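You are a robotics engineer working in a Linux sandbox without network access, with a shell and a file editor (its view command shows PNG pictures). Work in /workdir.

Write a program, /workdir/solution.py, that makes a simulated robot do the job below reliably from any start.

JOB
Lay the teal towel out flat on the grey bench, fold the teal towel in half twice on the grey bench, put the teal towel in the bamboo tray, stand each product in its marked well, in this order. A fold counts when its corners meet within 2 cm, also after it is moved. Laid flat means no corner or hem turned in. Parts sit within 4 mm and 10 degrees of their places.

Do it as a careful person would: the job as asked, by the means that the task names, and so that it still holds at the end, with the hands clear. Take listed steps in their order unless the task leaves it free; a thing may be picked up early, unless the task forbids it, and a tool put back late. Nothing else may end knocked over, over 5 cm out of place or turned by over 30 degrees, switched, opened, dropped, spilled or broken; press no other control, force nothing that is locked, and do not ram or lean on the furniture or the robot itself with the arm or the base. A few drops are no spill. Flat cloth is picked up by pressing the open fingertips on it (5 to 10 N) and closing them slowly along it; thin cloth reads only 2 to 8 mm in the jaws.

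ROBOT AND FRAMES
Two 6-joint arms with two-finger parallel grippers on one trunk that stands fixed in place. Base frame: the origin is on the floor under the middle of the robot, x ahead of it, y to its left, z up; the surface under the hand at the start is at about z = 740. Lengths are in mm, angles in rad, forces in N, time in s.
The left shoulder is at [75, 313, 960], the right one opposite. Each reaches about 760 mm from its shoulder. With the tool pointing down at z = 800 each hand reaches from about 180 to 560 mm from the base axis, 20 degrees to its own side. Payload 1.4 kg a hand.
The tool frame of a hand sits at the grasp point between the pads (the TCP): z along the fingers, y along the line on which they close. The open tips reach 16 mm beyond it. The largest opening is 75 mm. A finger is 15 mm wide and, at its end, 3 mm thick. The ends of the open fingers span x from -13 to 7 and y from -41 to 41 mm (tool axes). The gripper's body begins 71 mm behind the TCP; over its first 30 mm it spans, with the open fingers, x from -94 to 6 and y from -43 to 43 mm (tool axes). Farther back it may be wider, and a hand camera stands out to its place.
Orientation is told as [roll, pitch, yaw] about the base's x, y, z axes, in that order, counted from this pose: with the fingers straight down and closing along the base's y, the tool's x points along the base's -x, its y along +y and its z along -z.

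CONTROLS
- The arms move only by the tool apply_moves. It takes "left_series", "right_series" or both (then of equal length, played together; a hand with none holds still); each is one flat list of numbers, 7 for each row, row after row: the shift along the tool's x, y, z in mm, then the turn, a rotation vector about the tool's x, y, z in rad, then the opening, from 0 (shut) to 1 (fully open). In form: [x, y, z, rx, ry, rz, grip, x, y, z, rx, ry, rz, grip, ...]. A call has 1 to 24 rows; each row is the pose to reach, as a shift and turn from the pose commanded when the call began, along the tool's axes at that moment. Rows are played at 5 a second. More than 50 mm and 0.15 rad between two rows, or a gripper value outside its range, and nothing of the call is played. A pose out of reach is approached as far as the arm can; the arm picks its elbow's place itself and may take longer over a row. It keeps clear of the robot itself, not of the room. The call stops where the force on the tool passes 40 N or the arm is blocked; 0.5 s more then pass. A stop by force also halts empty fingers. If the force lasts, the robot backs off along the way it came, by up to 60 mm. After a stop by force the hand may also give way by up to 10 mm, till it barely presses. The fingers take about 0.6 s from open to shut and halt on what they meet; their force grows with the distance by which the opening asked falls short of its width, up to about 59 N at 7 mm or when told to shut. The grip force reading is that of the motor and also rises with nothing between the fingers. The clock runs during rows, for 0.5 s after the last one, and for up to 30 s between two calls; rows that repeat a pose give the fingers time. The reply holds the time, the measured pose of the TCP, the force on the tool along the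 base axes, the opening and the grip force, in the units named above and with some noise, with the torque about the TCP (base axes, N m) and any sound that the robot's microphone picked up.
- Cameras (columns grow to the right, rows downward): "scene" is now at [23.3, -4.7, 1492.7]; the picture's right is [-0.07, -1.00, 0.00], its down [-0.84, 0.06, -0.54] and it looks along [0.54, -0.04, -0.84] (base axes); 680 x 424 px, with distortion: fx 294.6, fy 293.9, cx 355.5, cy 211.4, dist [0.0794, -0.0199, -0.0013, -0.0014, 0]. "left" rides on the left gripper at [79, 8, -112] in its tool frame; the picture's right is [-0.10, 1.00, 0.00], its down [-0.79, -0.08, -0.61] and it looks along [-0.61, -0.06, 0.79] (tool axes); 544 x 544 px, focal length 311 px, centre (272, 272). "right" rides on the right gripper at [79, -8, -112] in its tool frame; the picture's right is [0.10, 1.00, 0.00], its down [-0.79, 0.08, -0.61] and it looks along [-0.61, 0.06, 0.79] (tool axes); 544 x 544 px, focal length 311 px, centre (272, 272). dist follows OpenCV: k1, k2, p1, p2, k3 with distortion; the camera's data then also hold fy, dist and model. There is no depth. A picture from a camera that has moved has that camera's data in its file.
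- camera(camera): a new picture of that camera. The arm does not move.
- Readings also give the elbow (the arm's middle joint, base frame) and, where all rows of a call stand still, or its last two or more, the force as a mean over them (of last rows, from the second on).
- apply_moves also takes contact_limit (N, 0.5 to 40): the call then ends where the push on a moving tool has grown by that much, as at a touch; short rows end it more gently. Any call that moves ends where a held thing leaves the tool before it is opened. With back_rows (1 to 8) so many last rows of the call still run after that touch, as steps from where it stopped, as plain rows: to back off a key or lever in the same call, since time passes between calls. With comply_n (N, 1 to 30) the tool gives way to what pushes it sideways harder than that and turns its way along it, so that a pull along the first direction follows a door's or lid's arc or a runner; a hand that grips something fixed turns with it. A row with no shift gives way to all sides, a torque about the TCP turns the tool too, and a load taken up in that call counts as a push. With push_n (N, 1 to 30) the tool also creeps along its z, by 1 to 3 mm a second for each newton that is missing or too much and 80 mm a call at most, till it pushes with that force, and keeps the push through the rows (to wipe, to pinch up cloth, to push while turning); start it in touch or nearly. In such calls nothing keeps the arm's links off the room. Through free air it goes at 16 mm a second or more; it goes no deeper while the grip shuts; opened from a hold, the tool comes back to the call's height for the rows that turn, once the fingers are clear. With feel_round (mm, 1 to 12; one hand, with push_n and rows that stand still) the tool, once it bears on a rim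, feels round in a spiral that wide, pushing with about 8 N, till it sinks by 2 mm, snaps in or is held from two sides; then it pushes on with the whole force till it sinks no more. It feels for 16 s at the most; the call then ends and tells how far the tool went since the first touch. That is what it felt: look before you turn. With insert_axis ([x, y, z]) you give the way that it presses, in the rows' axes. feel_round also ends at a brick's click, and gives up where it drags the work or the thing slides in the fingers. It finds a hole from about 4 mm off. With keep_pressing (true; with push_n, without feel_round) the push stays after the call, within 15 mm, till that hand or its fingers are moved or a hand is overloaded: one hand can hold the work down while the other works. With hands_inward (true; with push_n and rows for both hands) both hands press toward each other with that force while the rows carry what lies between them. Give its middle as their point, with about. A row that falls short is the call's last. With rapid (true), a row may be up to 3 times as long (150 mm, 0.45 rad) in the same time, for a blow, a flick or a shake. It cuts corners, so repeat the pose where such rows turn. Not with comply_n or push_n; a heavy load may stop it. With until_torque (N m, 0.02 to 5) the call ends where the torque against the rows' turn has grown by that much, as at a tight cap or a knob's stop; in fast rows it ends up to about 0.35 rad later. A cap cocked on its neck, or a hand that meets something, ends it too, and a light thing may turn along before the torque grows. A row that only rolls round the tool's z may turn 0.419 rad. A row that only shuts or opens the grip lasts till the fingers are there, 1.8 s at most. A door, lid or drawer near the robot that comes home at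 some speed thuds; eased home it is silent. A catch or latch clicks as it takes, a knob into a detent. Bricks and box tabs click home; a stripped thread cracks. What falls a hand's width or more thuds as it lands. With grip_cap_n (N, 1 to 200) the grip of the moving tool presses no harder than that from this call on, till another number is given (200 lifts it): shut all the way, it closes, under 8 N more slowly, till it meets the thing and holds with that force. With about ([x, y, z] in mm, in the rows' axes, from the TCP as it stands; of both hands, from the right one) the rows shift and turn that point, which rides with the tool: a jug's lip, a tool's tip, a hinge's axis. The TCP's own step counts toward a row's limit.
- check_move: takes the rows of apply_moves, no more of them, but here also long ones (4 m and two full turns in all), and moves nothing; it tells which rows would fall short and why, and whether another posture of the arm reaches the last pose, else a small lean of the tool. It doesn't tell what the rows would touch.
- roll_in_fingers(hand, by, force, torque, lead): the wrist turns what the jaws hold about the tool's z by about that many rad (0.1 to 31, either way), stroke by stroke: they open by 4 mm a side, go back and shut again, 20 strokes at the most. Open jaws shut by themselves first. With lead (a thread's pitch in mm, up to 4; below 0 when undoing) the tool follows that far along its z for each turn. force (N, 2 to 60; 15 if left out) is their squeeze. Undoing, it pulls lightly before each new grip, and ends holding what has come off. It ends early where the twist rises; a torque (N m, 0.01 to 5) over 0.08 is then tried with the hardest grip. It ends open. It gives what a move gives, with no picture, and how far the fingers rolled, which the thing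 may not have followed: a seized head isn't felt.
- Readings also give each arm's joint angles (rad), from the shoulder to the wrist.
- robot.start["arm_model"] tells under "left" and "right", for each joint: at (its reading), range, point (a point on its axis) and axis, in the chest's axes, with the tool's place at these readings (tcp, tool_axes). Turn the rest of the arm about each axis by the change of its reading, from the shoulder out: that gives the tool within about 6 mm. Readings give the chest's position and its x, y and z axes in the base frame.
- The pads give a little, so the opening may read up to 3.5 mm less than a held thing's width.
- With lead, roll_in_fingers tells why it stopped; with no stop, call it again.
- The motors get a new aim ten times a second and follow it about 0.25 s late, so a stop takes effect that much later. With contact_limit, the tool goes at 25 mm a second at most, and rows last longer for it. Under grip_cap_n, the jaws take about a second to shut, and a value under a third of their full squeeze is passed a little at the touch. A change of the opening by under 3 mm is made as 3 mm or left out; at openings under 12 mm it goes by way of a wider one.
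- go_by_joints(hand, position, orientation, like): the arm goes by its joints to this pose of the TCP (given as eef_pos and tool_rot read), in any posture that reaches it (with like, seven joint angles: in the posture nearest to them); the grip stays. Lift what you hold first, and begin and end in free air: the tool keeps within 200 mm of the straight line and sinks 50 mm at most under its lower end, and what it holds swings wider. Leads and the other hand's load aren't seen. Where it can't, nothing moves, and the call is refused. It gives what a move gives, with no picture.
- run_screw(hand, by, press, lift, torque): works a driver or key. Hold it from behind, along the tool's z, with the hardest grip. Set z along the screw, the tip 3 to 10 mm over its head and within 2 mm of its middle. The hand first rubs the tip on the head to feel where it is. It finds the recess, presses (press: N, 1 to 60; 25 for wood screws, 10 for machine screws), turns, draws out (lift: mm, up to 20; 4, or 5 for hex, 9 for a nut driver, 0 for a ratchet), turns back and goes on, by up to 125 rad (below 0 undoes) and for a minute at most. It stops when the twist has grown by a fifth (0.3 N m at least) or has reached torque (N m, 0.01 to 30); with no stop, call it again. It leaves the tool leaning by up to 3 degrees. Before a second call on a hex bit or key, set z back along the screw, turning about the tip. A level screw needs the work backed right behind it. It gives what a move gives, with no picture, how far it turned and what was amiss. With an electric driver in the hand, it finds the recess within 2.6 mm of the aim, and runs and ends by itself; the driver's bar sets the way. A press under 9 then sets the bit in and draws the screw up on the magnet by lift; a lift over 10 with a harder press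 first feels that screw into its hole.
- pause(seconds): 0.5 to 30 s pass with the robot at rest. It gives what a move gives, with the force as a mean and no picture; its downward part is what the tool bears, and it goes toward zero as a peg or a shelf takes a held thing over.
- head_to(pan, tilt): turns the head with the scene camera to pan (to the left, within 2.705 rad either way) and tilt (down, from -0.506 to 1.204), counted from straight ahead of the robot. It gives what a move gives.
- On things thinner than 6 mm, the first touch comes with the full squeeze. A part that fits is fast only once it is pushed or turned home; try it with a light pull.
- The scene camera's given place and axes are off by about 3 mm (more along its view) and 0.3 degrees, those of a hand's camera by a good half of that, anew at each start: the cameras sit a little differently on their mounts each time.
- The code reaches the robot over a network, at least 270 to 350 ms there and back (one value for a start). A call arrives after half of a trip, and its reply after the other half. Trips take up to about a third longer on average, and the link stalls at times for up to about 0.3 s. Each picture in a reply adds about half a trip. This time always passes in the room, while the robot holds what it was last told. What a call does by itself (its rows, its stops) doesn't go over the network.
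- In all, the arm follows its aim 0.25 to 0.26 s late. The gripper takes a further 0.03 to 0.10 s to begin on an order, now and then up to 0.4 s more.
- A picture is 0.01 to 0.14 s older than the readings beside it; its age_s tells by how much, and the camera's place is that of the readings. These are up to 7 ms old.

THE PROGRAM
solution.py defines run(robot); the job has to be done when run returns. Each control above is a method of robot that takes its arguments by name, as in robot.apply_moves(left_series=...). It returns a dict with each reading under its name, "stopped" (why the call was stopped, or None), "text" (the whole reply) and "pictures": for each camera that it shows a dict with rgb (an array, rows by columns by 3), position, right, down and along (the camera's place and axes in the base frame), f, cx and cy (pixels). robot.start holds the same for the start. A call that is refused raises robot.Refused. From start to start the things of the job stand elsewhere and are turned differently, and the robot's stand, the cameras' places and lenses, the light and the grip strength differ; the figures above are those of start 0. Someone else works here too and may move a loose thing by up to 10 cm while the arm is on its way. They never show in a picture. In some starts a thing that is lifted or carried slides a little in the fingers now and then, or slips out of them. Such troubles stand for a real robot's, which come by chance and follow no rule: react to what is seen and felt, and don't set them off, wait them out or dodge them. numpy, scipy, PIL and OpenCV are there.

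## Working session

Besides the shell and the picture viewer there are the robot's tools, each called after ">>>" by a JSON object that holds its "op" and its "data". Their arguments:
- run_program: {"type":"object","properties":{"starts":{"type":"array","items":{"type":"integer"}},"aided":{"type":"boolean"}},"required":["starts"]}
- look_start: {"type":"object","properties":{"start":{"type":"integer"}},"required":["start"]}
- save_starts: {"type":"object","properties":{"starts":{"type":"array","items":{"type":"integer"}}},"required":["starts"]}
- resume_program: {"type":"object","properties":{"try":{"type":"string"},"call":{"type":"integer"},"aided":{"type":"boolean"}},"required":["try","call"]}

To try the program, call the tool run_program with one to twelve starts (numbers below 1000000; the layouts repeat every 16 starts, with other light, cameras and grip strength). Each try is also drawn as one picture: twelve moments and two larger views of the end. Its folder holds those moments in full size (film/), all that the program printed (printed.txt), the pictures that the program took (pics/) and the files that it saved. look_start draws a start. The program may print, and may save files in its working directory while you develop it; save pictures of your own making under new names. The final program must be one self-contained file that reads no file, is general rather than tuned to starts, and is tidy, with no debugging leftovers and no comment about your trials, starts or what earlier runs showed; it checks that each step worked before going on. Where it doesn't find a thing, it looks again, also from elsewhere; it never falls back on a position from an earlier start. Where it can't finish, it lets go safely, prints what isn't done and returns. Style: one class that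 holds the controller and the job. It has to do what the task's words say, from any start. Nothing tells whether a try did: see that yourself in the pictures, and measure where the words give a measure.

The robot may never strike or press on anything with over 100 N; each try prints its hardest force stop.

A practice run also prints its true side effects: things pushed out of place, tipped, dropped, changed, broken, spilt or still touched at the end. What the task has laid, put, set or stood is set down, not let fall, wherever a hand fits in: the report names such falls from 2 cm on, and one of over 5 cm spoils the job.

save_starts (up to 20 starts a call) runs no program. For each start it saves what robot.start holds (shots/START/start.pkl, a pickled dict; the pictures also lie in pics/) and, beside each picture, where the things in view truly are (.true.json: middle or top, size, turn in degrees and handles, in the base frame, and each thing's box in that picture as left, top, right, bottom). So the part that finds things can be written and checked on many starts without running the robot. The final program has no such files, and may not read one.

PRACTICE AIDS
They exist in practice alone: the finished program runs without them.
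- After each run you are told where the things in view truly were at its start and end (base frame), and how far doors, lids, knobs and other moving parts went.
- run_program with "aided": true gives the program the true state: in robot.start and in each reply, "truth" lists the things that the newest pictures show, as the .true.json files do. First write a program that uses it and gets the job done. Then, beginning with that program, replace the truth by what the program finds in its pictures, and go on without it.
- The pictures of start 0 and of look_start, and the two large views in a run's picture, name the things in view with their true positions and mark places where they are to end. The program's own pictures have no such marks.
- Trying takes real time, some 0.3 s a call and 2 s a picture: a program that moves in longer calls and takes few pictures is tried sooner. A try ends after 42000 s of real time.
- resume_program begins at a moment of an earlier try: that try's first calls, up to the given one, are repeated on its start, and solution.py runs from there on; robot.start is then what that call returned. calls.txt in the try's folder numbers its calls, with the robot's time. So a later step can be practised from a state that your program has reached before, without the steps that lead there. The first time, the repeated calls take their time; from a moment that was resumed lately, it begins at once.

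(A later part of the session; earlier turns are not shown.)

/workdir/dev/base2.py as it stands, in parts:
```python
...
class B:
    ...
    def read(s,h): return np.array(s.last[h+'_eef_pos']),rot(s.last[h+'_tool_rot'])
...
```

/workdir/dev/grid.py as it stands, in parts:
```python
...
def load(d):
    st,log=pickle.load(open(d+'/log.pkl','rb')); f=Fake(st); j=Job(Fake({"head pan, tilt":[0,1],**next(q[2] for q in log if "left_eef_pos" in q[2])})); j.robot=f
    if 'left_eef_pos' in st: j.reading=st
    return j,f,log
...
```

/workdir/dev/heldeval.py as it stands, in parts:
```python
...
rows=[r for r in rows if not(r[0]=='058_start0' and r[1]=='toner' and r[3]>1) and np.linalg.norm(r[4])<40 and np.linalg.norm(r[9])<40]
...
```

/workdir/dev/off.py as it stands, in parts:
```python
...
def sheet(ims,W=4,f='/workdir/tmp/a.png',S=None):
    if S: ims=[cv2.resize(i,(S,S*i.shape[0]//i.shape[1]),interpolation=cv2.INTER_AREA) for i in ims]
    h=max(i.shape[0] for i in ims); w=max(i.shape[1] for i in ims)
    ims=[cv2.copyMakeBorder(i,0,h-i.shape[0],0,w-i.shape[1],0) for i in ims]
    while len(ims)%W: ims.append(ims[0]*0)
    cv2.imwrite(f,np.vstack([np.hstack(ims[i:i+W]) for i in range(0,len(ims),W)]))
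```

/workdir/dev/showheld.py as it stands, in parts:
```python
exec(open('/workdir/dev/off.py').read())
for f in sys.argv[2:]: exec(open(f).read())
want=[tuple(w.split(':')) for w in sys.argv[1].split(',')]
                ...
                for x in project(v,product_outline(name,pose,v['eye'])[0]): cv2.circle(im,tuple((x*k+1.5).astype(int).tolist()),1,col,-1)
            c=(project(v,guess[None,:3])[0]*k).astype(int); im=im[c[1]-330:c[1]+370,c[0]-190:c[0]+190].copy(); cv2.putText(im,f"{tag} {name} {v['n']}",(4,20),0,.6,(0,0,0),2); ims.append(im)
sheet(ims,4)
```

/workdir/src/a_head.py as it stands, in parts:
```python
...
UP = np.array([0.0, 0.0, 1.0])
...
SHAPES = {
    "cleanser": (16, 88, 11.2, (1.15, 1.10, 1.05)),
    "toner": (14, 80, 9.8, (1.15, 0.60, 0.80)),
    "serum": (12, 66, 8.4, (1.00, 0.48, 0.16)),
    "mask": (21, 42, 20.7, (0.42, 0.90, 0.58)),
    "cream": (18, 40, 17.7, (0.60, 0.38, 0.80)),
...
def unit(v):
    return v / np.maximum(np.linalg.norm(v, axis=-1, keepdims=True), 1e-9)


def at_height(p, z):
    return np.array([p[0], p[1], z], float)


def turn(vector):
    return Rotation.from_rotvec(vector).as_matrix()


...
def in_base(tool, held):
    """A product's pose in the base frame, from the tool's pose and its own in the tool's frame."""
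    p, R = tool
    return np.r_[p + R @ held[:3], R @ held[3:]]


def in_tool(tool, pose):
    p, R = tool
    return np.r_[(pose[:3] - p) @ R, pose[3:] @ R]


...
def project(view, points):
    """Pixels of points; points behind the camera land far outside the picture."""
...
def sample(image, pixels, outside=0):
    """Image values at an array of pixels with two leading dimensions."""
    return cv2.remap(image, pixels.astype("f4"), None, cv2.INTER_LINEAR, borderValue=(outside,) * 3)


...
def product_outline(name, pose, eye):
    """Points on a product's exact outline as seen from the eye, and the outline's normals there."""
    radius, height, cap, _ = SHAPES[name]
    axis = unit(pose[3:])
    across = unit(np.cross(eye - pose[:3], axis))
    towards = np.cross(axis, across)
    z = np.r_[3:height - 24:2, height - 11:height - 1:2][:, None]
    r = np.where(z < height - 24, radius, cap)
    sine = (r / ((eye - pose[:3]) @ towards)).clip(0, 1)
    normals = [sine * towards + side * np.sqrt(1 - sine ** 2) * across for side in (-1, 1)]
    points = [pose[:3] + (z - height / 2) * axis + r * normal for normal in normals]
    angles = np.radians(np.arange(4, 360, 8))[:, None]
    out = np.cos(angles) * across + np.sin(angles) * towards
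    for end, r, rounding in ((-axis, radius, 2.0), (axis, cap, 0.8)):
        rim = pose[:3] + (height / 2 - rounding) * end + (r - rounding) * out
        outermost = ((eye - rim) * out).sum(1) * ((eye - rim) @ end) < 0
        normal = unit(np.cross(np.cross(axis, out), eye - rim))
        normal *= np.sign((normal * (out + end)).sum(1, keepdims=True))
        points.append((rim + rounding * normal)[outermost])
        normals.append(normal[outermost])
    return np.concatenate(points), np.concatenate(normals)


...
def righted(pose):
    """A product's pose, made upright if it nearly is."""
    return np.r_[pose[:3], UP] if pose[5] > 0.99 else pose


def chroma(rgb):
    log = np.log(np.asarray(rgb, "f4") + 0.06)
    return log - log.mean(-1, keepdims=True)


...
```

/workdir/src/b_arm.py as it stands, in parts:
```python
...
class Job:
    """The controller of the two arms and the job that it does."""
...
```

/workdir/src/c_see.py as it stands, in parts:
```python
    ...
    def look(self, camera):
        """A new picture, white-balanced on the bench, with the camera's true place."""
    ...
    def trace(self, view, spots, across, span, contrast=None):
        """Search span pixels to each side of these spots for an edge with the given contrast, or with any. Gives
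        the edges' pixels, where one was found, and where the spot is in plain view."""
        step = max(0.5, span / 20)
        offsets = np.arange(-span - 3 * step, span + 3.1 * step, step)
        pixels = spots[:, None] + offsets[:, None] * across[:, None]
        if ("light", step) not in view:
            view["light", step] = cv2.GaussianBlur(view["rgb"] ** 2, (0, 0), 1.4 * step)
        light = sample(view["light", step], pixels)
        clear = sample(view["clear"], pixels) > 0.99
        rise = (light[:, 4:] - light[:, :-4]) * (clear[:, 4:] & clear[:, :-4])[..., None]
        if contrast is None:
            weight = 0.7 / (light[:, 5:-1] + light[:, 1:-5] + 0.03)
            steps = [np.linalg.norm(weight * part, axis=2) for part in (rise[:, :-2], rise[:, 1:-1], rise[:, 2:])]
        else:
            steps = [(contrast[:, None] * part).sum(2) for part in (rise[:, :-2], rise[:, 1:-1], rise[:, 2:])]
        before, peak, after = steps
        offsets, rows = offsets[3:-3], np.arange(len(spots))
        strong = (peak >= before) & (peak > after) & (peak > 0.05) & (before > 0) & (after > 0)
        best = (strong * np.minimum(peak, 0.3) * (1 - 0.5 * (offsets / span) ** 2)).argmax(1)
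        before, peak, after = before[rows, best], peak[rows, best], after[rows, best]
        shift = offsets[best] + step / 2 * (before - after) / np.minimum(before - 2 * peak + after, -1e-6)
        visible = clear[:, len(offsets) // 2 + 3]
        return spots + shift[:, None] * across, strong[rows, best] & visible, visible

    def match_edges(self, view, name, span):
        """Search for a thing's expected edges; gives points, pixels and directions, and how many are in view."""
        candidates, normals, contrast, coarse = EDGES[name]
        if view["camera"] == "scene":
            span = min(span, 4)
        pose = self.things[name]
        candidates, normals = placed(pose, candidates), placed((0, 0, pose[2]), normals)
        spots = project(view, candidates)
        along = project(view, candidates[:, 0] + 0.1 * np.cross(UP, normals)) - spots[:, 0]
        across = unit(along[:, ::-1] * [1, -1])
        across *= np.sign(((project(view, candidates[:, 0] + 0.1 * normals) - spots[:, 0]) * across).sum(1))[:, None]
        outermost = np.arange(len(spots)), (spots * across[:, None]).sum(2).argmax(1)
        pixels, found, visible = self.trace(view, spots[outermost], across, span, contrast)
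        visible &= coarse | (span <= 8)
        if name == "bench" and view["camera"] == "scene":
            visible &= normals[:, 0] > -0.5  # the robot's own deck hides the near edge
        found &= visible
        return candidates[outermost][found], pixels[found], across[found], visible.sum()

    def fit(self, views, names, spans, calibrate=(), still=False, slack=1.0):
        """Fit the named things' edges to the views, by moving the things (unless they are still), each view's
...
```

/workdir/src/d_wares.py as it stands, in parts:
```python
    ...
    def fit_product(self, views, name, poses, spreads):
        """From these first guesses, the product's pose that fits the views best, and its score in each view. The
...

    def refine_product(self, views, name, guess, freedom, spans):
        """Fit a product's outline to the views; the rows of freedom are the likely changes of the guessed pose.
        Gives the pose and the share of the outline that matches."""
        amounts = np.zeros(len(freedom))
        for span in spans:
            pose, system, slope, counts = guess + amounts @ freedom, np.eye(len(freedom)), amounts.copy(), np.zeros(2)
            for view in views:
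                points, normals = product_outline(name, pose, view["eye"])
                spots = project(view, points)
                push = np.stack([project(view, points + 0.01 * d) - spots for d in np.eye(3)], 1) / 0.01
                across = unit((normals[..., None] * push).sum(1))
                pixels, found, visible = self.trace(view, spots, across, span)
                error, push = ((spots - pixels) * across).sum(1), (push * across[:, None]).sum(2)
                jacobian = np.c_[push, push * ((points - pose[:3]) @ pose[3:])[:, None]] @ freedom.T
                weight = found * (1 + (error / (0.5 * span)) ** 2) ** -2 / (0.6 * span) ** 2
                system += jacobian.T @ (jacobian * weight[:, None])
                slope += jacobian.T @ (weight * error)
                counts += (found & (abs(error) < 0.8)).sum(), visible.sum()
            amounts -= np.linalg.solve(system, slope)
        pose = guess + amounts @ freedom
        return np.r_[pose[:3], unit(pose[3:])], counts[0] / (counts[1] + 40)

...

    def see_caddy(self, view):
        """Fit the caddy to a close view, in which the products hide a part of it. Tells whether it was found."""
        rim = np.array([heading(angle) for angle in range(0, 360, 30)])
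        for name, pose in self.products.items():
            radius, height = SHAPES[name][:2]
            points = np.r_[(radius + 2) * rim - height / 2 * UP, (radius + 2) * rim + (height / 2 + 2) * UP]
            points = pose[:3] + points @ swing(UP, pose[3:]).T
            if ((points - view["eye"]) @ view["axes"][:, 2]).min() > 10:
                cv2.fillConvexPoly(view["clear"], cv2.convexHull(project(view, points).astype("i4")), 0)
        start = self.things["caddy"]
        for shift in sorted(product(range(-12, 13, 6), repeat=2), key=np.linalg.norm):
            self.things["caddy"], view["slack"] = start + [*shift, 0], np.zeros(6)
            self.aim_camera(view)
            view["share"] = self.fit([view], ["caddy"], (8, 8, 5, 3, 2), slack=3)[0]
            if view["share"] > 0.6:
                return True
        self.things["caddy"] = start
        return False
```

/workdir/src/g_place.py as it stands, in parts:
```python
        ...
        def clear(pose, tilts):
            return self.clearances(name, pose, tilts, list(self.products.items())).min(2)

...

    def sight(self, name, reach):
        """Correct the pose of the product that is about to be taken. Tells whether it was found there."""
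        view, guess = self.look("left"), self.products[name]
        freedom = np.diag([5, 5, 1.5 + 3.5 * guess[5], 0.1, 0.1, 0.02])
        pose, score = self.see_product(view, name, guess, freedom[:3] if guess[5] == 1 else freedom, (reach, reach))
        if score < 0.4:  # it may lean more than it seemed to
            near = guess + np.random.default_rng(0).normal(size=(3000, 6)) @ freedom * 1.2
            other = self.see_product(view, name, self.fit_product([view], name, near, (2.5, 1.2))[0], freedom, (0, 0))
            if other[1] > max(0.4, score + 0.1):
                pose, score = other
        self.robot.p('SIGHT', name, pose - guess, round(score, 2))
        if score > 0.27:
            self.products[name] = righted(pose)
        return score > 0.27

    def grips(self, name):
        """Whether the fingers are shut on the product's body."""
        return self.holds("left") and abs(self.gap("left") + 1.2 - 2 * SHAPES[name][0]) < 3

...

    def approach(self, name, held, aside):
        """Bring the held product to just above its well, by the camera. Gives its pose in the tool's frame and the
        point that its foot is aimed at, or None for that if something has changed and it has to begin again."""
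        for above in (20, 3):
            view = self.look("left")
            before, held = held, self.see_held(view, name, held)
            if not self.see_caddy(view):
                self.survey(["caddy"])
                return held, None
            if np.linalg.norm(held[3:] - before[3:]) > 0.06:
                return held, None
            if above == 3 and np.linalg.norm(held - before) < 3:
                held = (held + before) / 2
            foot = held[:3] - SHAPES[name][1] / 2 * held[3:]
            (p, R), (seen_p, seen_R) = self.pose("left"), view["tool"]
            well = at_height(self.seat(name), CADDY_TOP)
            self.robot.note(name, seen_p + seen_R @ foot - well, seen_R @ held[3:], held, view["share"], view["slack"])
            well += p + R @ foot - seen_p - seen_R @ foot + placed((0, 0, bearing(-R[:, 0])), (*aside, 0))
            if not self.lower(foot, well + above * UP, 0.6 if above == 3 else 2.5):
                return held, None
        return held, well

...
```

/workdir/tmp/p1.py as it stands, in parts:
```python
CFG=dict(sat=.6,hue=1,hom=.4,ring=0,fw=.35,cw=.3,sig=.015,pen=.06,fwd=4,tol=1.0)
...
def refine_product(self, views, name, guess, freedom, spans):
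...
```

```bash
cd /workdir; cat > tmp/p2.py <<'E'
def see_held(self, view, name, held):
        p, R = view["tool"]
        best = (None, -1)
        for angle in (0, 0.12, -0.12, 0.25, -0.25):
            guess = in_base((p, turn(angle * R[:, 1]) @ R), held)
            pivot = np.r_[np.cross(R[:, 1], guess[:3] - p), np.cross(R[:, 1], guess[3:])]
            freedom = np.r_[np.c_[R.T * [[CFG['fwd']], [1.5], [CFG['fwd']]], np.zeros((3, 3))], [pivot * (0.05 if angle else CFG['sig'])],
                            [np.r_[0, 0, 0, R[:, 1] / 100]]]
            ray=unit(guess[:3]-view['eye'])
            for a,d in product(range(-12,13,3),(-5,0,5)):
                pose,score=self.refine_product([view],name,guess+np.r_[a*guess[3:]+d*ray,0,0,0],freedom,(6,4,3,2,2))
                change=in_tool((p,R),pose)-held
                best = max(best, (pose, score - CFG['pen']*(abs(change[3:]).max()/.15+np.linalg.norm(change[:3])/12)), key=lambda fit: fit[1])
        self.products[name] = best[0]
        self.robot.p('HELD', in_tool((p, R), best[0]) - held, round(best[1], 2))
        return in_tool((p, R), best[0])
Job.see_held=see_held
E
(python3 dev/heldeval.py tmp/p1.py tmp/p2.py hom=0 > tmp/o1.txt &  python3 dev/heldeval.py tmp/p1.py tmp/p2.py ring=1 sig=.03 hom=0 > tmp/o2.txt; wait); cat tmp/o1.txt tmp/o2.txt
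```

```text
258 mean [0.05 0.16 0.25] rms [1.48 0.62 1.05] p80 [1.37 0.74 0.75] tilt -0.29 1.4009848397921913 score [0.31 0.43 0.59] t 0.54
  cleanser [ 0.19 -0.07  0.2 ] [1.61 0.56 0.7 ] -0.5;  toner [0.   0.3  0.16] [0.76 0.82 0.63] -0.4;  serum [-0.48  0.03  0.29] [0.97 0.65 0.65] -0.4;  mask [0.41 0.28 0.13] [1.85 0.97 1.09] -0.6;  cream [0.57 0.22 0.06] [1.31 0.73 0.49] -0.7;  eye gel [-0.49  0.25  0.6 ] [1.71 0.72 0.96] -0.3;
   5813 cre 272 1 [ 1  0 -1] 0 4 0.6;   5813 cre 286 4 [ 3  1 -1] 1 4 0.59;   5813 cle 345 0 [ 3  0 -1] 1 1 0.6;   5813 cle 347 1 [ 4 -1 -2] 0 1 0.65;   5813 cle 349 2 [ 3  0 -1] 7 5 0.59;   583 cle 71 0 [11  0  2] 1 2 0.35;   583 cle 75 1 [ 8  0 -6] 1 2 0.4;   585 eye 88 0 [-4  0  2] 6 0 0.59;   585 eye 91 1 [-4  1  2] 6 0 0.6;   590 eye 54 0 [-2  0  0] 8 2 0.64;   590 eye 56 1 [-1  1  0] 8 2 0.74;   5910 eye 75 0 [-3  0  1] 0 1 0.64;   5910 cle 144 3 [-3  0  0] 6 1 0.33;   5911 mas 117 3 [-2  0  2] 0 4 0.63;   5911 mas 121 4 [-2  1  2] 0 4 0.5;   5911 mas 235 0 [-3  1  1] 1 6 0.31;   5911 mas 237 1 [-3  2  0] 1 6 0.31;   5911 mas 239 2 [-1  1  0] 7 11 0.37;   5911 mas 241 3 [ 3  2 -2] 5 7 0.41;   5911 mas 243 4 [ 3  2 -2] 6 6 0.36;   5911 mas 247 5 [ 3  1 -1] 5 6 0.39;   5911 mas 249 6 [ 2  2 -2] 5 6 0.34;   5911 mas 251 7 [ 3  1 -1] 14 11 0.37;   5913 cre 124 0 [ 2 -1  7] 11 7 0.59;   5913 cre 126 1 [ 3 -1 10] 13 10 0.55;   5914 eye 71 1 [-3  1  1] 1 1 0.67;
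258 mean [0.06 0.16 0.27] rms [1.54 0.62 0.97] p80 [1.32 0.73 0.74] tilt 0.03 1.4547132456111298 score [0.31 0.41 0.6 ] t 0.56
  cleanser [ 0.43 -0.06  0.24] [1.97 0.57 0.7 ] -0.2;  toner [-0.11  0.3   0.25] [1.11 0.78 0.62] -0.1;  serum [-0.6   0.01  0.25] [1.08 0.67 0.62] -0.0;  mask [0.34 0.3  0.11] [1.73 0.98 1.03] -0.2;  cream [0.53 0.24 0.07] [1.24 0.74 0.62] -0.5;  eye gel [-0.33  0.25  0.59] [1.46 0.71 0.9 ] 0.1;
   580 eye 35 0 [-2  1  1] 6 0 0.65;   580 eye 37 1 [-1  0  0] 6 0 0.68;   580 ser 74 1 [-2  0 -1] 7 1 0.54;   5813 cle 345 0 [ 3  0 -1] 1 1 0.6;   5813 cle 347 1 [ 4 -1 -2] 0 1 0.65;   5813 cle 349 2 [ 3  0 -1] 7 5 0.57;   5813 cle 351 3 [ 3 -1 -1] 7 5 0.65;   583 cle 71 0 [11  0  2] 1 2 0.37;   583 cle 75 1 [10 -1  1] 1 2 0.41;   583 cle 85 2 [ 0 -1  0] 5 1 0.39;   585 eye 88 0 [-6  0  3] 8 0 0.6;   585 eye 91 1 [-5  1  2] 8 0 0.58;   5910 eye 75 0 [-3  0  1] 0 1 0.64;   5910 eye 77 1 [-2  0  0] 5 1 0.6;   5911 mas 235 0 [-3  1  1] 1 6 0.31;   5911 mas 237 1 [-3  2  0] 1 6 0.31;   5911 mas 241 3 [ 3  2 -2] 6 7 0.39;   5911 mas 243 4 [ 3  2 -2] 6 6 0.36;   5911 mas 247 5 [ 3  1 -1] 6 6 0.37;   5911 mas 249 6 [ 3  2 -2] 6 6 0.33;   5911 mas 251 7 [ 3  1 -2] 15 11 0.39;   5913 cre 124 0 [ 2 -1  6] 11 7 0.62;   5913 cre 126 1 [ 3 -2  9] 12 10 0.57;   5914 eye 71 1 [-4  1  1] 2 1 0.67;
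```

```bash
cd /workdir; sed -i "s#CFG\['pen'\]\*(abs(change\[3:\]).max()/.15+np.linalg.norm(change\[:3\])/12)#CFG['pen']*np.linalg.norm(change[3:])/.15-np.linalg.norm(change[:3])/200#; s#(-5,0,5)#(-8,-4,0,4,8)#" tmp/p2.py
(python3 dev/heldeval.py tmp/p1.py tmp/p2.py hom=0 pen=.12 > tmp/o1.txt &  python3 dev/heldeval.py tmp/p1.py tmp/p2.py ring=1 sig=.02 hom=0 pen=.1 tol=.7 > tmp/o2.txt; wait); cat tmp/o1.txt tmp/o2.txt
```

```text
258 mean [0.12 0.16 0.27] rms [1.38 0.62 0.96] p80 [1.25 0.75 0.7 ] tilt -0.45 1.1034818328150617 score [0.31 0.43 0.59] t 0.95
  cleanser [ 0.23 -0.07  0.23] [1.26 0.58 0.66] -0.5;  toner [0.04 0.29 0.16] [0.74 0.82 0.62] -0.4;  serum [-0.46  0.03  0.28] [0.99 0.67 0.6 ] -0.3;  mask [0.52 0.28 0.1 ] [1.79 0.96 1.08] -0.6;  cream [0.49 0.21 0.06] [1.37 0.73 0.48] -0.7;  eye gel [-0.31  0.27  0.55] [0.99 0.72 0.81] -0.4;
   5813 cle 345 0 [ 3  0 -1] 1 1 0.59;   5813 cle 349 2 [ 3  0 -1] 7 5 0.61;   583 cle 71 0 [11  0  2] 1 2 0.35;   583 cle 75 1 [ 9 -1  1] 1 2 0.4;   5910 eye 75 0 [-3  0  1] 0 1 0.64;   5911 mas 117 3 [-2  0  2] 0 4 0.62;   5911 mas 121 4 [-2  1  2] 0 4 0.51;   5911 mas 235 0 [-3  1  1] 1 6 0.32;   5911 mas 237 1 [-5  2  1] 1 6 0.31;   5911 mas 239 2 [ 2  1 -1] 7 11 0.34;   5911 mas 241 3 [ 3  2 -2] 5 7 0.36;   5911 mas 243 4 [ 2  2 -2] 6 6 0.35;   5911 mas 251 7 [ 3  1 -2] 14 11 0.39;   5913 cre 124 0 [ 2 -1  7] 11 7 0.53;   5913 cre 126 1 [ 3 -1 10] 13 10 0.55;
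258 mean [0.08 0.15 0.26] rms [1.52 0.62 0.99] p80 [1.26 0.74 0.75] tilt -0.31 1.2041215770837461 score [0.25 0.38 0.55] t 0.97
  cleanser [ 0.23 -0.07  0.21] [1.53 0.59 0.79] -0.6;  toner [-0.02  0.3   0.22] [0.87 0.82 0.62] -0.4;  serum [-0.37  0.01  0.31] [0.97 0.66 0.59] -0.3;  mask [0.42 0.29 0.1 ] [1.77 0.96 1.  ] -0.4;  cream [0.5  0.18 0.13] [1.33 0.72 0.64] -0.6;  eye gel [-0.38  0.25  0.57] [1.49 0.72 0.89] -0.5;
   580 cre 50 0 [-4  0  2] 0 1 0.38;   5813 cle 345 0 [ 4  0 -3] 0 1 0.54;   5813 cle 347 1 [ 4 -1 -2] 0 1 0.62;   5813 cle 349 2 [ 3  0 -3] 5 5 0.53;   5813 cle 351 3 [ 3 -1 -3] 4 5 0.62;   583 cle 71 0 [11  0  2] 1 2 0.35;   583 cle 75 1 [10 -1  1] 1 2 0.38;   585 eye 88 0 [-5  0  2] 8 0 0.51;   585 eye 91 1 [-5  1  2] 8 0 0.54;   5910 eye 75 0 [-3  0  1] 0 1 0.59;   5911 mas 235 0 [-3  1  1] 1 6 0.25;   5911 mas 237 1 [-5  2  1] 1 6 0.27;   5911 mas 239 2 [ 2  1 -1] 7 11 0.28;   5911 mas 241 3 [ 3  2 -2] 6 7 0.33;   5911 mas 247 5 [ 3  1 -1] 5 6 0.33;   5911 mas 251 7 [ 3  1 -1] 15 11 0.34;   5913 cre 124 0 [ 2 -1  6] 11 7 0.55;   5913 cre 126 1 [ 3 -1  9] 12 10 0.51;
```

```bash
cd /workdir; sed -i 's/^for f in sys.argv\[2:\]: exec(open(f).read())/for f in sys.argv[2:]:\n    if f.endswith(".py"): exec(open(f).read())/; s/c\[1\]-330:c\[1\]+370,c\[0\]-190:c\[0\]+190/max(0,c[1]-450):c[1]+370,c[0]-190:c[0]+190/' dev/showheld.py; python3 dev/showheld.py 583:71,583:75,5911:237,5813:345 tmp/p1.py tmp/p2.py hom=0 pen=.12; grep -n "HELD" runs/058_start3/out.txt | sed -n 5,8p
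```

```text
109:HELD [ 4.8 -1.6 -1.7 -0.  -0.   0. ] 0.51
115:HELD [-2.4  0.5 -0.6 -0.   0.   0. ] 0.42
129:HELD [-1.1  0.5  0.  -0.  -0.   0. ] 0.48
135:HELD [ 0.1 -0.4 -0.7 -0.   0.   0. ] 0.43
```

View /workdir/tmp/a.png

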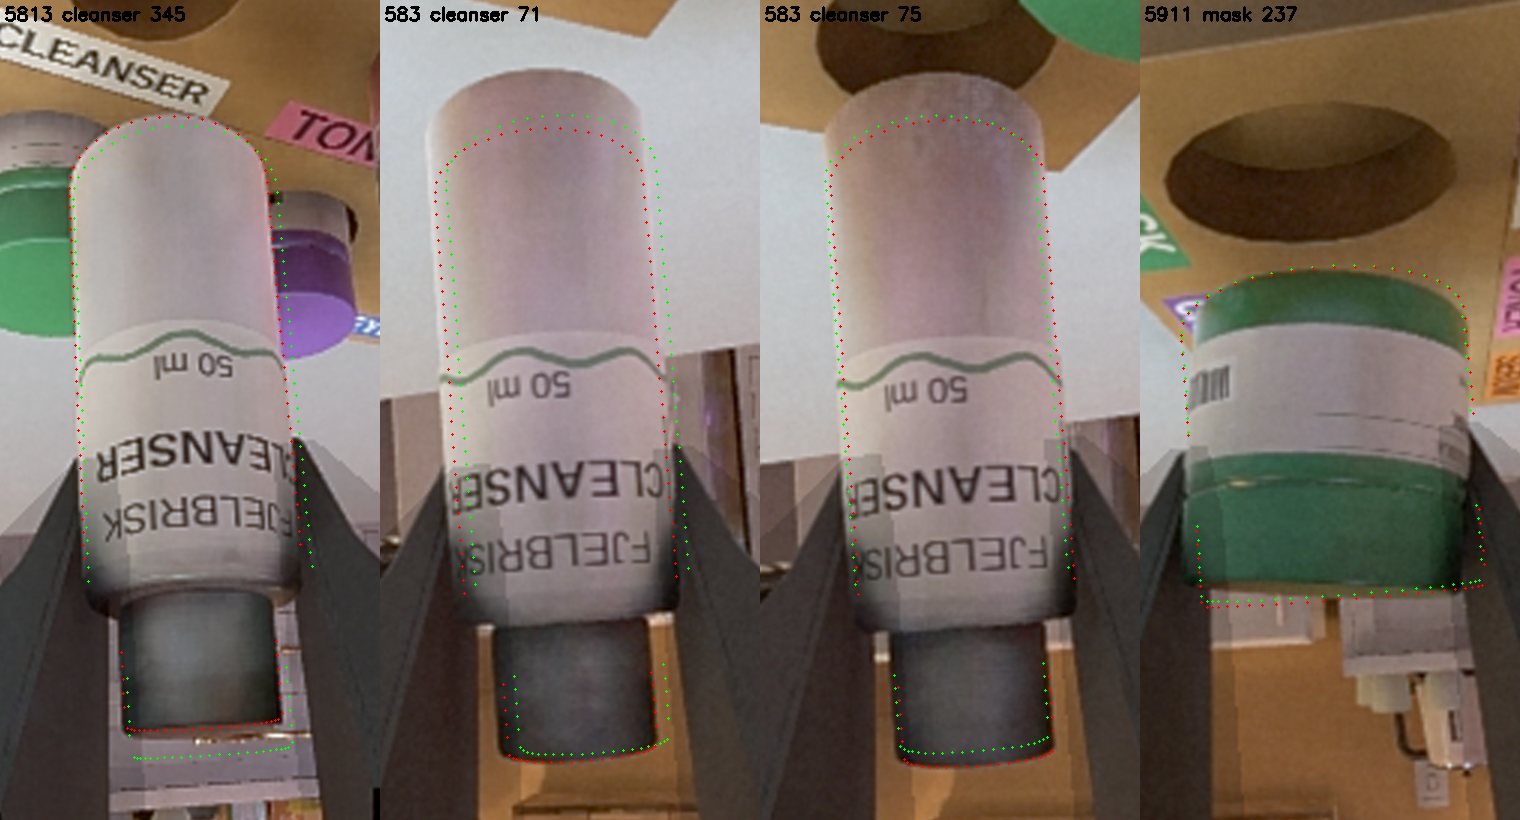

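```bash
cd /workdir; cat > tmp/ed.py <<'E'
import re
def sub(f,a,b,n=1):
    f='/workdir/src/'+f; s=open(f).read(); assert s.count(a)>=1,(f,a[:60]); assert n==0 or s.count(a)==n,(f,a[:60],s.count(a)); open(f,'w').write(s.replace(a,b))
def between(f,a,b,new):
    f='/workdir/src/'+f; s=open(f).read(); i=s.index(a); k=s.index(b,i) if b else len(s); open(f,'w').write(s[:i]+new+s[k:])
E
cat > tmp/e1.py <<'E'
exec(open('/workdir/tmp/ed.py').read())
sub('a_head.py','''    """Points on a product's exact outline as seen from the eye, and the outline's normals there."""''','''    """Points on a product's exact outline as seen from the eye, the outline's normals there, and each point's
    part: 0 for the sides, 1 for the foot and 2 for the cap's end."""''')
sub('a_head.py','''    return np.concatenate(points), np.concatenate(normals)
''','''    return np.concatenate(points), np.concatenate(normals), np.repeat([0, 0, 1, 2], list(map(len, points)))
''')
sub('c_see.py',"the edges' pixels, where one was found, and where the spot is in plain view.","the edges' pixels, their strengths (0 where there is none), and where the spot is in plain view.")
sub('c_see.py','''        best = (strong * np.minimum(peak, 0.3) * (1 - 0.5 * (offsets / span) ** 2)).argmax(1)''','''        best = (strong * np.minimum(peak, 0.6 if contrast is None else 0.3) * (1 - 0.5 * (offsets / span) ** 2)).argmax(1)''')
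sub('c_see.py',"return spots + shift[:, None] * across, strong[rows, best] & visible, visible","return spots + shift[:, None] * across, peak * (strong[rows, best] & visible), visible")
sub('c_see.py',"pixels, found, visible = self.trace(view, spots[outermost], across, span, contrast)","pixels, strength, visible = self.trace(view, spots[outermost], across, span, contrast)")
sub('c_see.py',"        found &= visible\n","        found = visible & (strength > 0)\n")
between('d_wares.py','    def refine_product','    def see_caddy','''    def refine_product(self, view, name, guess, freedom):
        """Fit a product's outline to a view; the rows of freedom are the likely changes of the guessed pose.
        Gives the pose and how well its sides, its foot and its cap match."""
        amounts = np.zeros(len(freedom))
        for span in (6, 4, 3, 2, 2):
            pose = guess + amounts @ freedom
            points, normals, parts = product_outline(name, pose, view["eye"])
            spots = project(view, points)
            push = np.stack([project(view, points + 0.01 * d) - spots for d in np.eye(3)], 1) / 0.01
            across = unit((normals[..., None] * push).sum(1))
            pixels, strength, visible = self.trace(view, spots, across, span)
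            colours = sample(view["rgb"], np.array([pixels - 3 * across, pixels + 3 * across]))
            inside, outside = np.linalg.norm(chroma(colours) - chroma(SHAPES[name][3]), axis=2)
            strength *= (parts != 1) | (inside < outside + 0.12)  # the foot has the cap's colour
            error, push = ((spots - pixels) * across).sum(1), (push * across[:, None]).sum(2)
            jacobian = np.c_[push, push * ((points - pose[:3]) @ pose[3:])[:, None]] @ freedom.T
            weight = (strength > 0) * (1 + (error / (0.5 * span)) ** 2) ** -2 / (0.6 * span) ** 2
            amounts -= np.linalg.solve(np.eye(len(freedom)) + jacobian.T @ (jacobian * weight[:, None]),
                                       amounts + jacobian.T @ (weight * error))
        pose = guess + amounts @ freedom
        shares = np.bincount(parts, np.tanh(4 * strength) / (1 + error ** 2), 3) / (np.bincount(parts, visible, 3) + 3)
        return np.r_[pose[:3], unit(pose[3:])], (shares + 0.1).prod() ** (1 / 3) - 0.1

    def see_product(self, view, name, guess, freedom, reach):
        """The best outline fit from first guesses within reach of this one: across it, along it and in depth."""
        ray = unit(guess[:3] - view["eye"])
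        across = unit(np.cross(guess[3:], ray))
        axes = np.c_[[across, np.cross(ray, across), ray], np.zeros((3, 3))]
        fits = [self.refine_product(view, name, guess + shift @ axes, freedom)
                for shift in product(*(range(-size, size + 1, 4) for size in reach))]
        return max(((pose, score - np.linalg.norm(pose - guess) / 200) for pose, score in fits), key=lambda fit: fit[1])

''')
between('g_place.py','    def see_held','    def approach','''    def see_held(self, view, name, held):
        """How a product lies in the fingers now, in the tool's frame; it may have slid or swung in them."""
        p, R = view["tool"]
        fits = []
        for angle in (0, 0.12, -0.12, 0.25, -0.25):
            guess = in_base((p, turn(angle * R[:, 1]) @ R), held)
            pivot = np.r_[np.cross(R[:, 1], guess[:3] - p), np.cross(R[:, 1], guess[3:])]
            freedom = np.r_[np.c_[R.T * [[4], [1.5], [4]], np.zeros((3, 3))], [pivot * (0.05 if angle else 0.015)],
                            [np.r_[0, 0, 0, R[:, 1] * 0.03]]]
            pose, score = self.see_product(view, name, guess, freedom, (0, 12, 12))
            fits.append((pose, score - 0.8 * np.linalg.norm(pose[3:] @ R - held[3:])))
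        self.products[name], score = max(fits, key=lambda fit: fit[1])
        self.robot.p('HELD', in_tool((p, R), self.products[name]) - held, round(score, 2))
        return in_tool((p, R), self.products[name])

''')
between('g_place.py','    def sight','    def grips','''    def sight(self, name, reach):
        """Correct the pose of the product that is about to be taken. Tells whether it was found there."""
        view, guess = self.look("left"), self.products[name]
        freedom = np.diag([5, 5, 1.5 + 3.5 * guess[5], 0.1, 0.1, 0.02])
        pose, score = self.see_product(view, name, guess, freedom[:3] if guess[5] == 1 else freedom, (reach, reach, 4))
        if score < 0.45:  # it may lean more than it seemed to
            near = guess + np.random.default_rng(0).normal(size=(3000, 6)) @ freedom * 1.2
            other = self.refine_product(view, name, self.fit_product([view], name, near, (2.5, 1.2))[0], freedom)
            if other[1] > max(0.45, score + 0.12):
                pose, score = other
        self.robot.p('SIGHT', name, pose - guess, round(score, 2))
        if score > 0.27:
            self.products[name] = righted(pose)
        return score > 0.27

''')
E
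python3 tmp/e1.py; cat > dev/sighteval.py <<'E'
exec(open('/workdir/dev/off.py').read())
class Q:
    def p(s,*a): s.last=a
j=Job.__new__(Job); j.robot=Q(); j.products={}; j.stood=set(); rows=[]
for run in('058','059'):
  for p in pickle.load(open(f'/workdir/tmp/held{run}.pkl','rb')):
    name=p['name']; j.products[name]=p['s'][0]['guess']; j.things={'caddy':np.array([650.,200,0])}; r=[]
    for v,reach in zip(p['s'],(12,4)):
        v['rgb']=v['rgb'].astype('f4'); v['clear']=v['clear'].astype('f4'); j.look=lambda c:v; t0=time.time(); j.sight(name,reach); r.append((j.products[name].copy(),j.robot.last[-1],time.time()-t0))
    R=v['tool'][1]; f=unit(at_height(-R[:,0],0)); F=np.array([f,np.cross(UP,f),UP])
    rows.append((p['d'][1:3]+p['d'][9:],name[:3],v['n'],F@(r[1][0]-r[0][0])[:3],F@(p['s'][1]['pose']-p['s'][0]['pose'])[:3],F@(r[1][0]-p['s'][1]['pose'])[:3],r[0][1],r[1][1],r[0][2],round(np.degrees(np.arccos(r[1][0][5]))),v['tilt']))
    for v in p['s']: v.clear()
for k,t in((3,'new'),(4,'old')):
    E=np.array([r[k] for r in rows]); print(t,np.median(E,0),E.std(0))
print(np.percentile([r[6:8] for r in rows],[0,5,50],0).T,np.mean([r[8] for r in rows]))
for r in rows:
    if np.linalg.norm(r[3])>5 or np.linalg.norm(r[5])>4 or abs(r[9]-r[10])>4 or min(r[6:8])<.33: print(*r[:3],*[x.round().astype(int) for x in r[3:6]],*r[6:8],*r[9:])
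E
(python3 dev/heldeval.py > tmp/o1.txt &  python3 dev/sighteval.py > tmp/o2.txt; wait); cat tmp/o1.txt tmp/o2.txt
```

```text
258 mean [-0.04  0.2   0.3 ] rms [1.09 0.62 0.92] p80 [1.2  0.77 0.68] tilt -0.26 1.1222912677444972 score [0.32 0.4  0.56] t 1.05
  cleanser [ 0.21 -0.07  0.19] [1.08 0.59 0.64] -0.4;  toner [-0.02  0.18  0.23] [0.73 0.76 0.62] -0.3;  serum [-0.53  0.05  0.28] [0.94 0.73 0.63] -0.2;  mask [-0.    0.37  0.1 ] [1.75 1.02 0.83] -0.0;  cream [0.3  0.39 0.04] [1.55 0.9  0.56] 0.0;  eye gel [-0.42  0.3   0.54] [1.1  0.72 0.78] -0.2;
   580 cre 50 0 [-4  0  2] 0 1 0.4;   5813 cre 286 4 [ 3  2 -1] 4 4 0.43;   5813 cre 288 5 [ 4  1 -1] 4 4 0.41;   5813 cle 345 0 [ 3  0 -1] 1 1 0.58;   5813 cle 349 2 [ 3  0 -1] 7 5 0.59;   585 cle 39 1 [4 1 1] 0 1 0.33;   5910 eye 75 0 [-3  0  1] 0 1 0.64;   5911 mas 235 0 [-2  1  0] 1 6 0.32;   5911 mas 237 1 [-2  2  0] 1 6 0.35;   5911 mas 239 2 [0 1 0] 7 11 0.35;   5911 mas 241 3 [-1  1  0] 2 7 0.35;   5911 mas 243 4 [-1  1  0] 2 6 0.35;   5911 mas 247 5 [-2  0  1] 2 6 0.36;   5911 mas 249 6 [-3  1  1] 2 6 0.36;   5913 cre 124 0 [ 2 -1  6] 11 7 0.54;   5913 cre 126 1 [ 3 -1 10] 13 10 0.56;
new [-0.08 -0.05 -0.29] [1.29 0.76 1.34]
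old [-0.12 -0.1  -0.33] [1.2  0.78 1.08]
[[0.16 0.24 0.6 ]
 [0.25 0.33 0.61]] 0.6663261773222584
5813 eye 35 [ 0  1 -3] [-5  1  0] [ 5  0 -2] 0.73 0.74 0 0
5813 cle 376 [5 0 4] [-1  0  0] [21  1 -4] 0.34 0.4 0 0
583 cle 65 [-6  1 -1] [ 4  0 -2] [-4  0  0] 0.25 0.46 0 0
583 ton 123 [-3  0 -5] [-2  0  1] [ 6  0 -3] 0.36 0.46 0 0
583 eye 310 [-1  2  0] [ 1  1 -2] [0 0 4] 0.56 0.49 27 0
584 cle 63 [ 1 -2  1] [-1  0 -1] [1 0 0] 0.2 0.39 0 0
585 cle 31 [-1  0  1] [-1  0 -1] [0 0 0] 0.17 0.41 0 0
586 cle 55 [-1  1 -1] [ 1  0 -2] [1 0 0] 0.17 0.33 0 0
586 ser 170 [0 0 0] [-2 -1  2] [ 4  1 -3] 0.29 0.25 0 0
589 ser 48 [ 1 -1  1] [-4  0  0] [-3  0 -3] 0.48 0.55 0 0
5910 cle 128 [-5 -1  0] [ 0 -1 -2] [0 0 0] 0.34 0.42 0 0
5911 ser 68 [-2 -1 -5] [ 0 -1 -3] [-2  0 -1] 0.6 0.35 90 90
5911 mas 230 [ 1  0 -3] [2 2 0] [ 0 -1  1] 0.37 0.28 86 85
5912 cle 50 [ 0 -2  0] [ 0 -1  2] [1 0 2] 0.19 0.44 0 0
5913 eye 33 [ 0  1 -3] [-5  1 -1] [ 5  0 -2] 0.72 0.75 0 0
5914 cle 112 [-1  0  1] [1 0 0] [0 0 0] 0.24 0.6 0 0
5915 cle 120 [ 0  0 -3] [ 1  0 -3] [0 0 0] 0.31 0.46 0 0
593 cle 48 [0 0 0] [ 3  0 -2] [-2  0 14] 0.3 0.27 0 0
597 cle 49 [0 0 0] [-1  1  2] [ 6  0 -3] 0.21 0.25 0 0
597 ton 104 [-7 -1  1] [1 1 0] [ 4  0 -2] 0.35 0.33 0 0
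598 cle 66 [0 0 0] [ 0  0 -1] [3 2 1] 0.16 0.27 0 0
```

```bash
cd /workdir; cat > dev/showsight.py <<'E'
exec(open('/workdir/dev/off.py').read())
want=[tuple(w.split(':')) for w in sys.argv[1].split(',')]
class Q:
    def p(s,*a): s.last=a
j=Job.__new__(Job); j.robot=Q(); j.products={}; j.stood=set(); ims=[];j.things={'caddy':np.array([650.,200,0])}
for run in('058','059'):
  for p in pickle.load(open(f'/workdir/tmp/held{run}.pkl','rb')):
    tag=p['d'][1:3]+p['d'][9:]; name=p['name']
    if (tag,str(p['s'][1]['n'])) not in want: continue
    j.products[name]=p['s'][0]['guess']
    for v,reach in zip(p['s'],(12,4)):
        v['rgb']=v['rgb'].astype('f4'); v['clear']=v['clear'].astype('f4'); guess=j.products[name]; j.look=lambda c:v; j.sight(name,reach); q=guess+j.robot.last[2]
        k=2; im=(v['rgb'][...,::-1].clip(0,2)**.75*(170+30*v['clear'][...,None])).clip(0,255).astype('u1'); im=cv2.resize(im,None,fx=k,fy=k,interpolation=cv2.INTER_CUBIC)
        for pose,col in((guess,(0,255,0)),(q,(0,0,255))):
            for x in project(v,product_outline(name,pose,v['eye'])[0]): cv2.circle(im,tuple((x*k+1).astype(int).tolist()),1,col,-1)
        c=(project(v,guess[None,:3])[0]*k).astype(int); im=im[max(0,c[1]-220):c[1]+280,c[0]-120:c[0]+120].copy(); cv2.putText(im,f"{tag} {v['n']} {j.robot.last[-1]}",(4,20),0,.6,(0,0,0),2); ims.append(im)
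sheet(ims,6)
E
python3 dev/showsight.py 585:31,598:66,593:48,597:49,583:65,597:104
```

```text
(no output)
```

View /workdir/tmp/a.png

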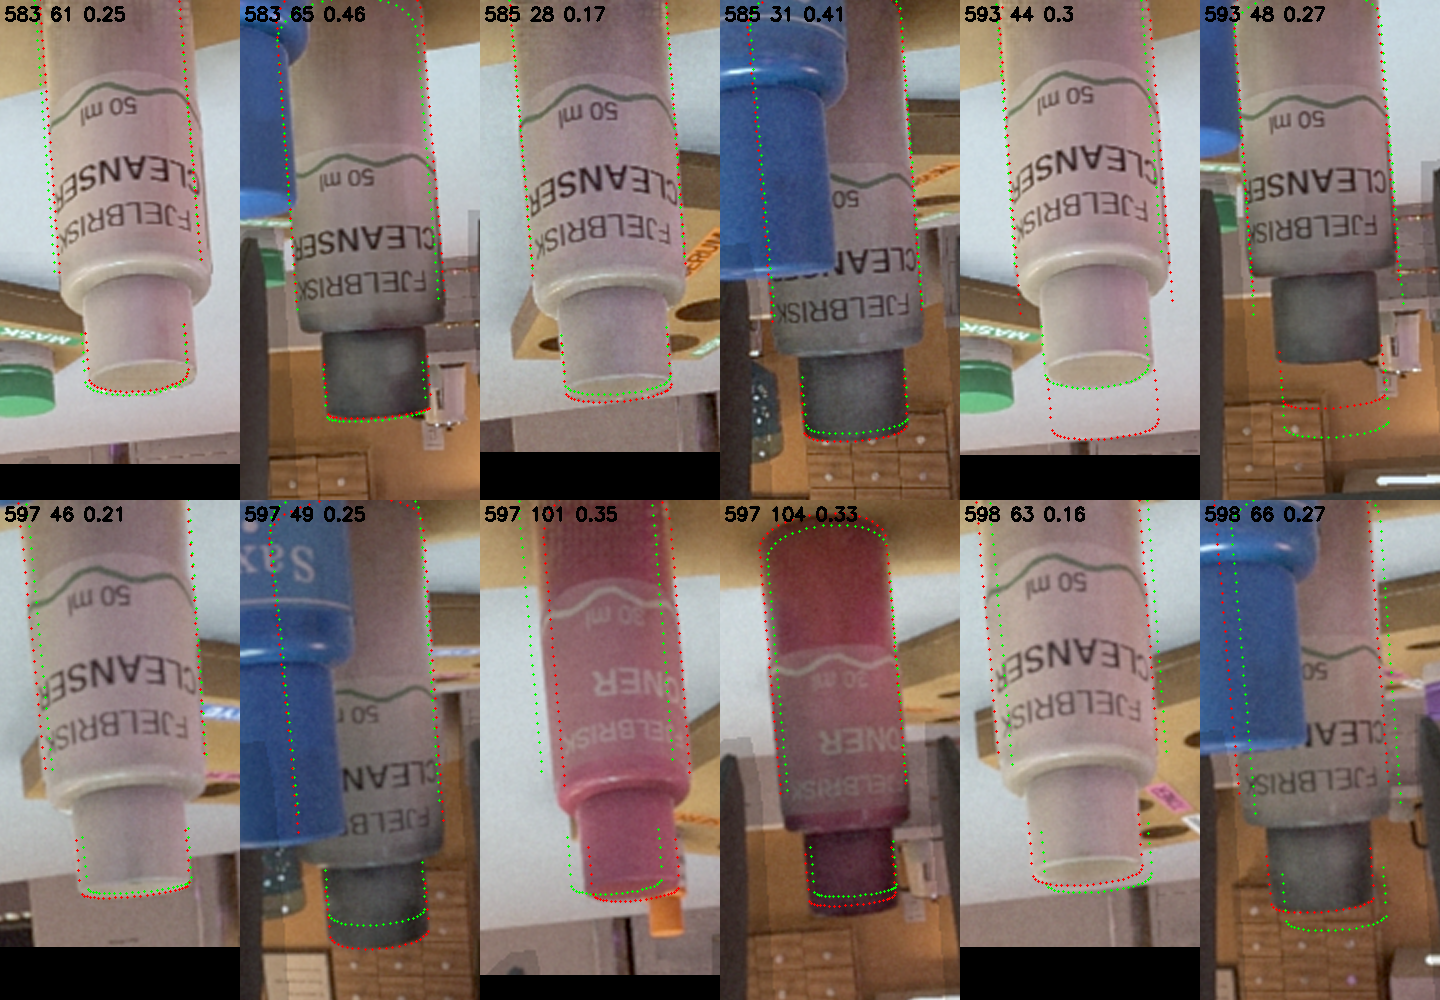

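```bash
cd /workdir; cat > tmp/p3.py <<'E'
import inspect
src=open('/workdir/src/d_wares.py').read()
C=dict(k='4',fl='0.1',d='200')
for a in sys.argv:
    if '=' in a: C[a.split('=')[0]]=a.split('=')[1]
src=src.replace('np.tanh(4 *',f"np.tanh({C['k']} *").replace('(shares + 0.1).prod() ** (1 / 3) - 0.1',f"(shares + {C['fl']}).prod() ** (1 / 3) - {C['fl']}").replace('/ 200)',f"/ {C['d']})")
exec('class K:\n'+src); Job.refine_product=K.refine_product; Job.see_product=K.see_product
E
sed -i 's/^class Q:/for f in sys.argv[1:]:\n    if f.endswith(".py"): exec(open(f).read())\nclass Q:/; s/min(r\[6:8\])<.33/min(r[6:8])<.25/' dev/sighteval.py
for a in "k=10 fl=.2 d=120"; do (python3 dev/heldeval.py tmp/p3.py $a > tmp/o1.txt &  python3 dev/sighteval.py tmp/p3.py $a > tmp/o2.txt; wait); sed 2d tmp/o1.txt; cat tmp/o2.txt; done
```

```text
258 mean [0.12 0.2  0.19] rms [1.5  0.62 1.15] p80 [1.21 0.77 0.7 ] tilt -0.22 1.1693000031867011 score [0.36 0.48 0.64] t 0.95
   580 cre 50 0 [-4  0  2] 0 1 0.49;   5813 eye 40 0 [-5  1  3] 0 1 0.67;   5813 cre 280 3 [ 5  0 -1] 4 3 0.48;   5813 cre 286 4 [ 4  2 -1] 4 4 0.48;   5813 cre 288 5 [ 5  1 -1] 4 4 0.48;   5813 cle 345 0 [ 5  0 -3] 0 1 0.63;   5813 cle 347 1 [ 4 -1 -2] 0 1 0.72;   5813 cle 349 2 [ 3  0 -3] 5 5 0.64;   5813 cle 351 3 [ 3 -1 -3] 5 5 0.69;   583 cle 71 0 [11  0 -7] 1 2 0.42;   583 cle 75 1 [ 8  0 -6] 1 2 0.48;   585 cle 39 1 [ 5  0 -2] 2 1 0.43;   5910 eye 75 0 [-3  0  1] 0 1 0.65;   5911 mas 235 0 [-2  1  0] 1 6 0.36;   5911 mas 237 1 [-2  2  0] 1 6 0.42;   5911 mas 239 2 [0 1 0] 7 11 0.42;   5911 mas 241 3 [1 1 0] 2 7 0.4;   5911 mas 243 4 [0 1 0] 2 6 0.41;   5911 mas 247 5 [1 1 0] 2 6 0.42;   5911 mas 249 6 [0 1 0] 2 6 0.44;   5913 cre 124 0 [ 2 -1  6] 11 7 0.63;   5913 cre 126 1 [ 3 -1 10] 13 10 0.68;   598 ton 86 0 [0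 0 0] 6 1 0.66;   598 ton 88 1 [ 0  1 -1] 6 1 0.65;
new [-0.18 -0.09 -0.3 ] [1.21 0.76 1.44]
old [-0.12 -0.1  -0.33] [1.2  0.78 1.08]
[[0.25 0.32 0.69]
 [0.33 0.46 0.7 ]] 0.6477989907992088
5813 eye 35 [ 0  1 -3] [-5  1  0] [ 5  0 -2] 0.78 0.76 0 0
5813 cle 376 [5 0 4] [-1  0  0] [21  1 -4] 0.37 0.45 0 0
583 ton 123 [-3  0 -5] [-2  0  1] [ 6  0 -3] 0.41 0.55 0 0
583 eye 310 [-1  2  0] [ 1  1 -2] [0 0 4] 0.61 0.53 27 0
586 ser 170 [-6 -1  3] [-2 -1  2] [-2  0  0] 0.39 0.33 0 0
589 ser 48 [ 1 -1  1] [-4  0  0] [-3  0 -3] 0.6 0.63 0 0
5910 cle 128 [-5 -1  0] [ 0 -1 -2] [0 0 0] 0.47 0.55 0 0
5911 ser 68 [-2 -1 -5] [ 0 -1 -3] [-2  0 -1] 0.68 0.45 90 90
5913 eye 33 [ 0  1 -3] [-5  1 -1] [ 5  0 -2] 0.78 0.76 0 0
593 cle 48 [ 1  0 -1] [ 3  0 -2] [-1  0 12] 0.33 0.33 0 0
598 cle 66 [ 0  0 -4] [ 0  0 -1] [-1  0 -4] 0.27 0.46 0 0
```

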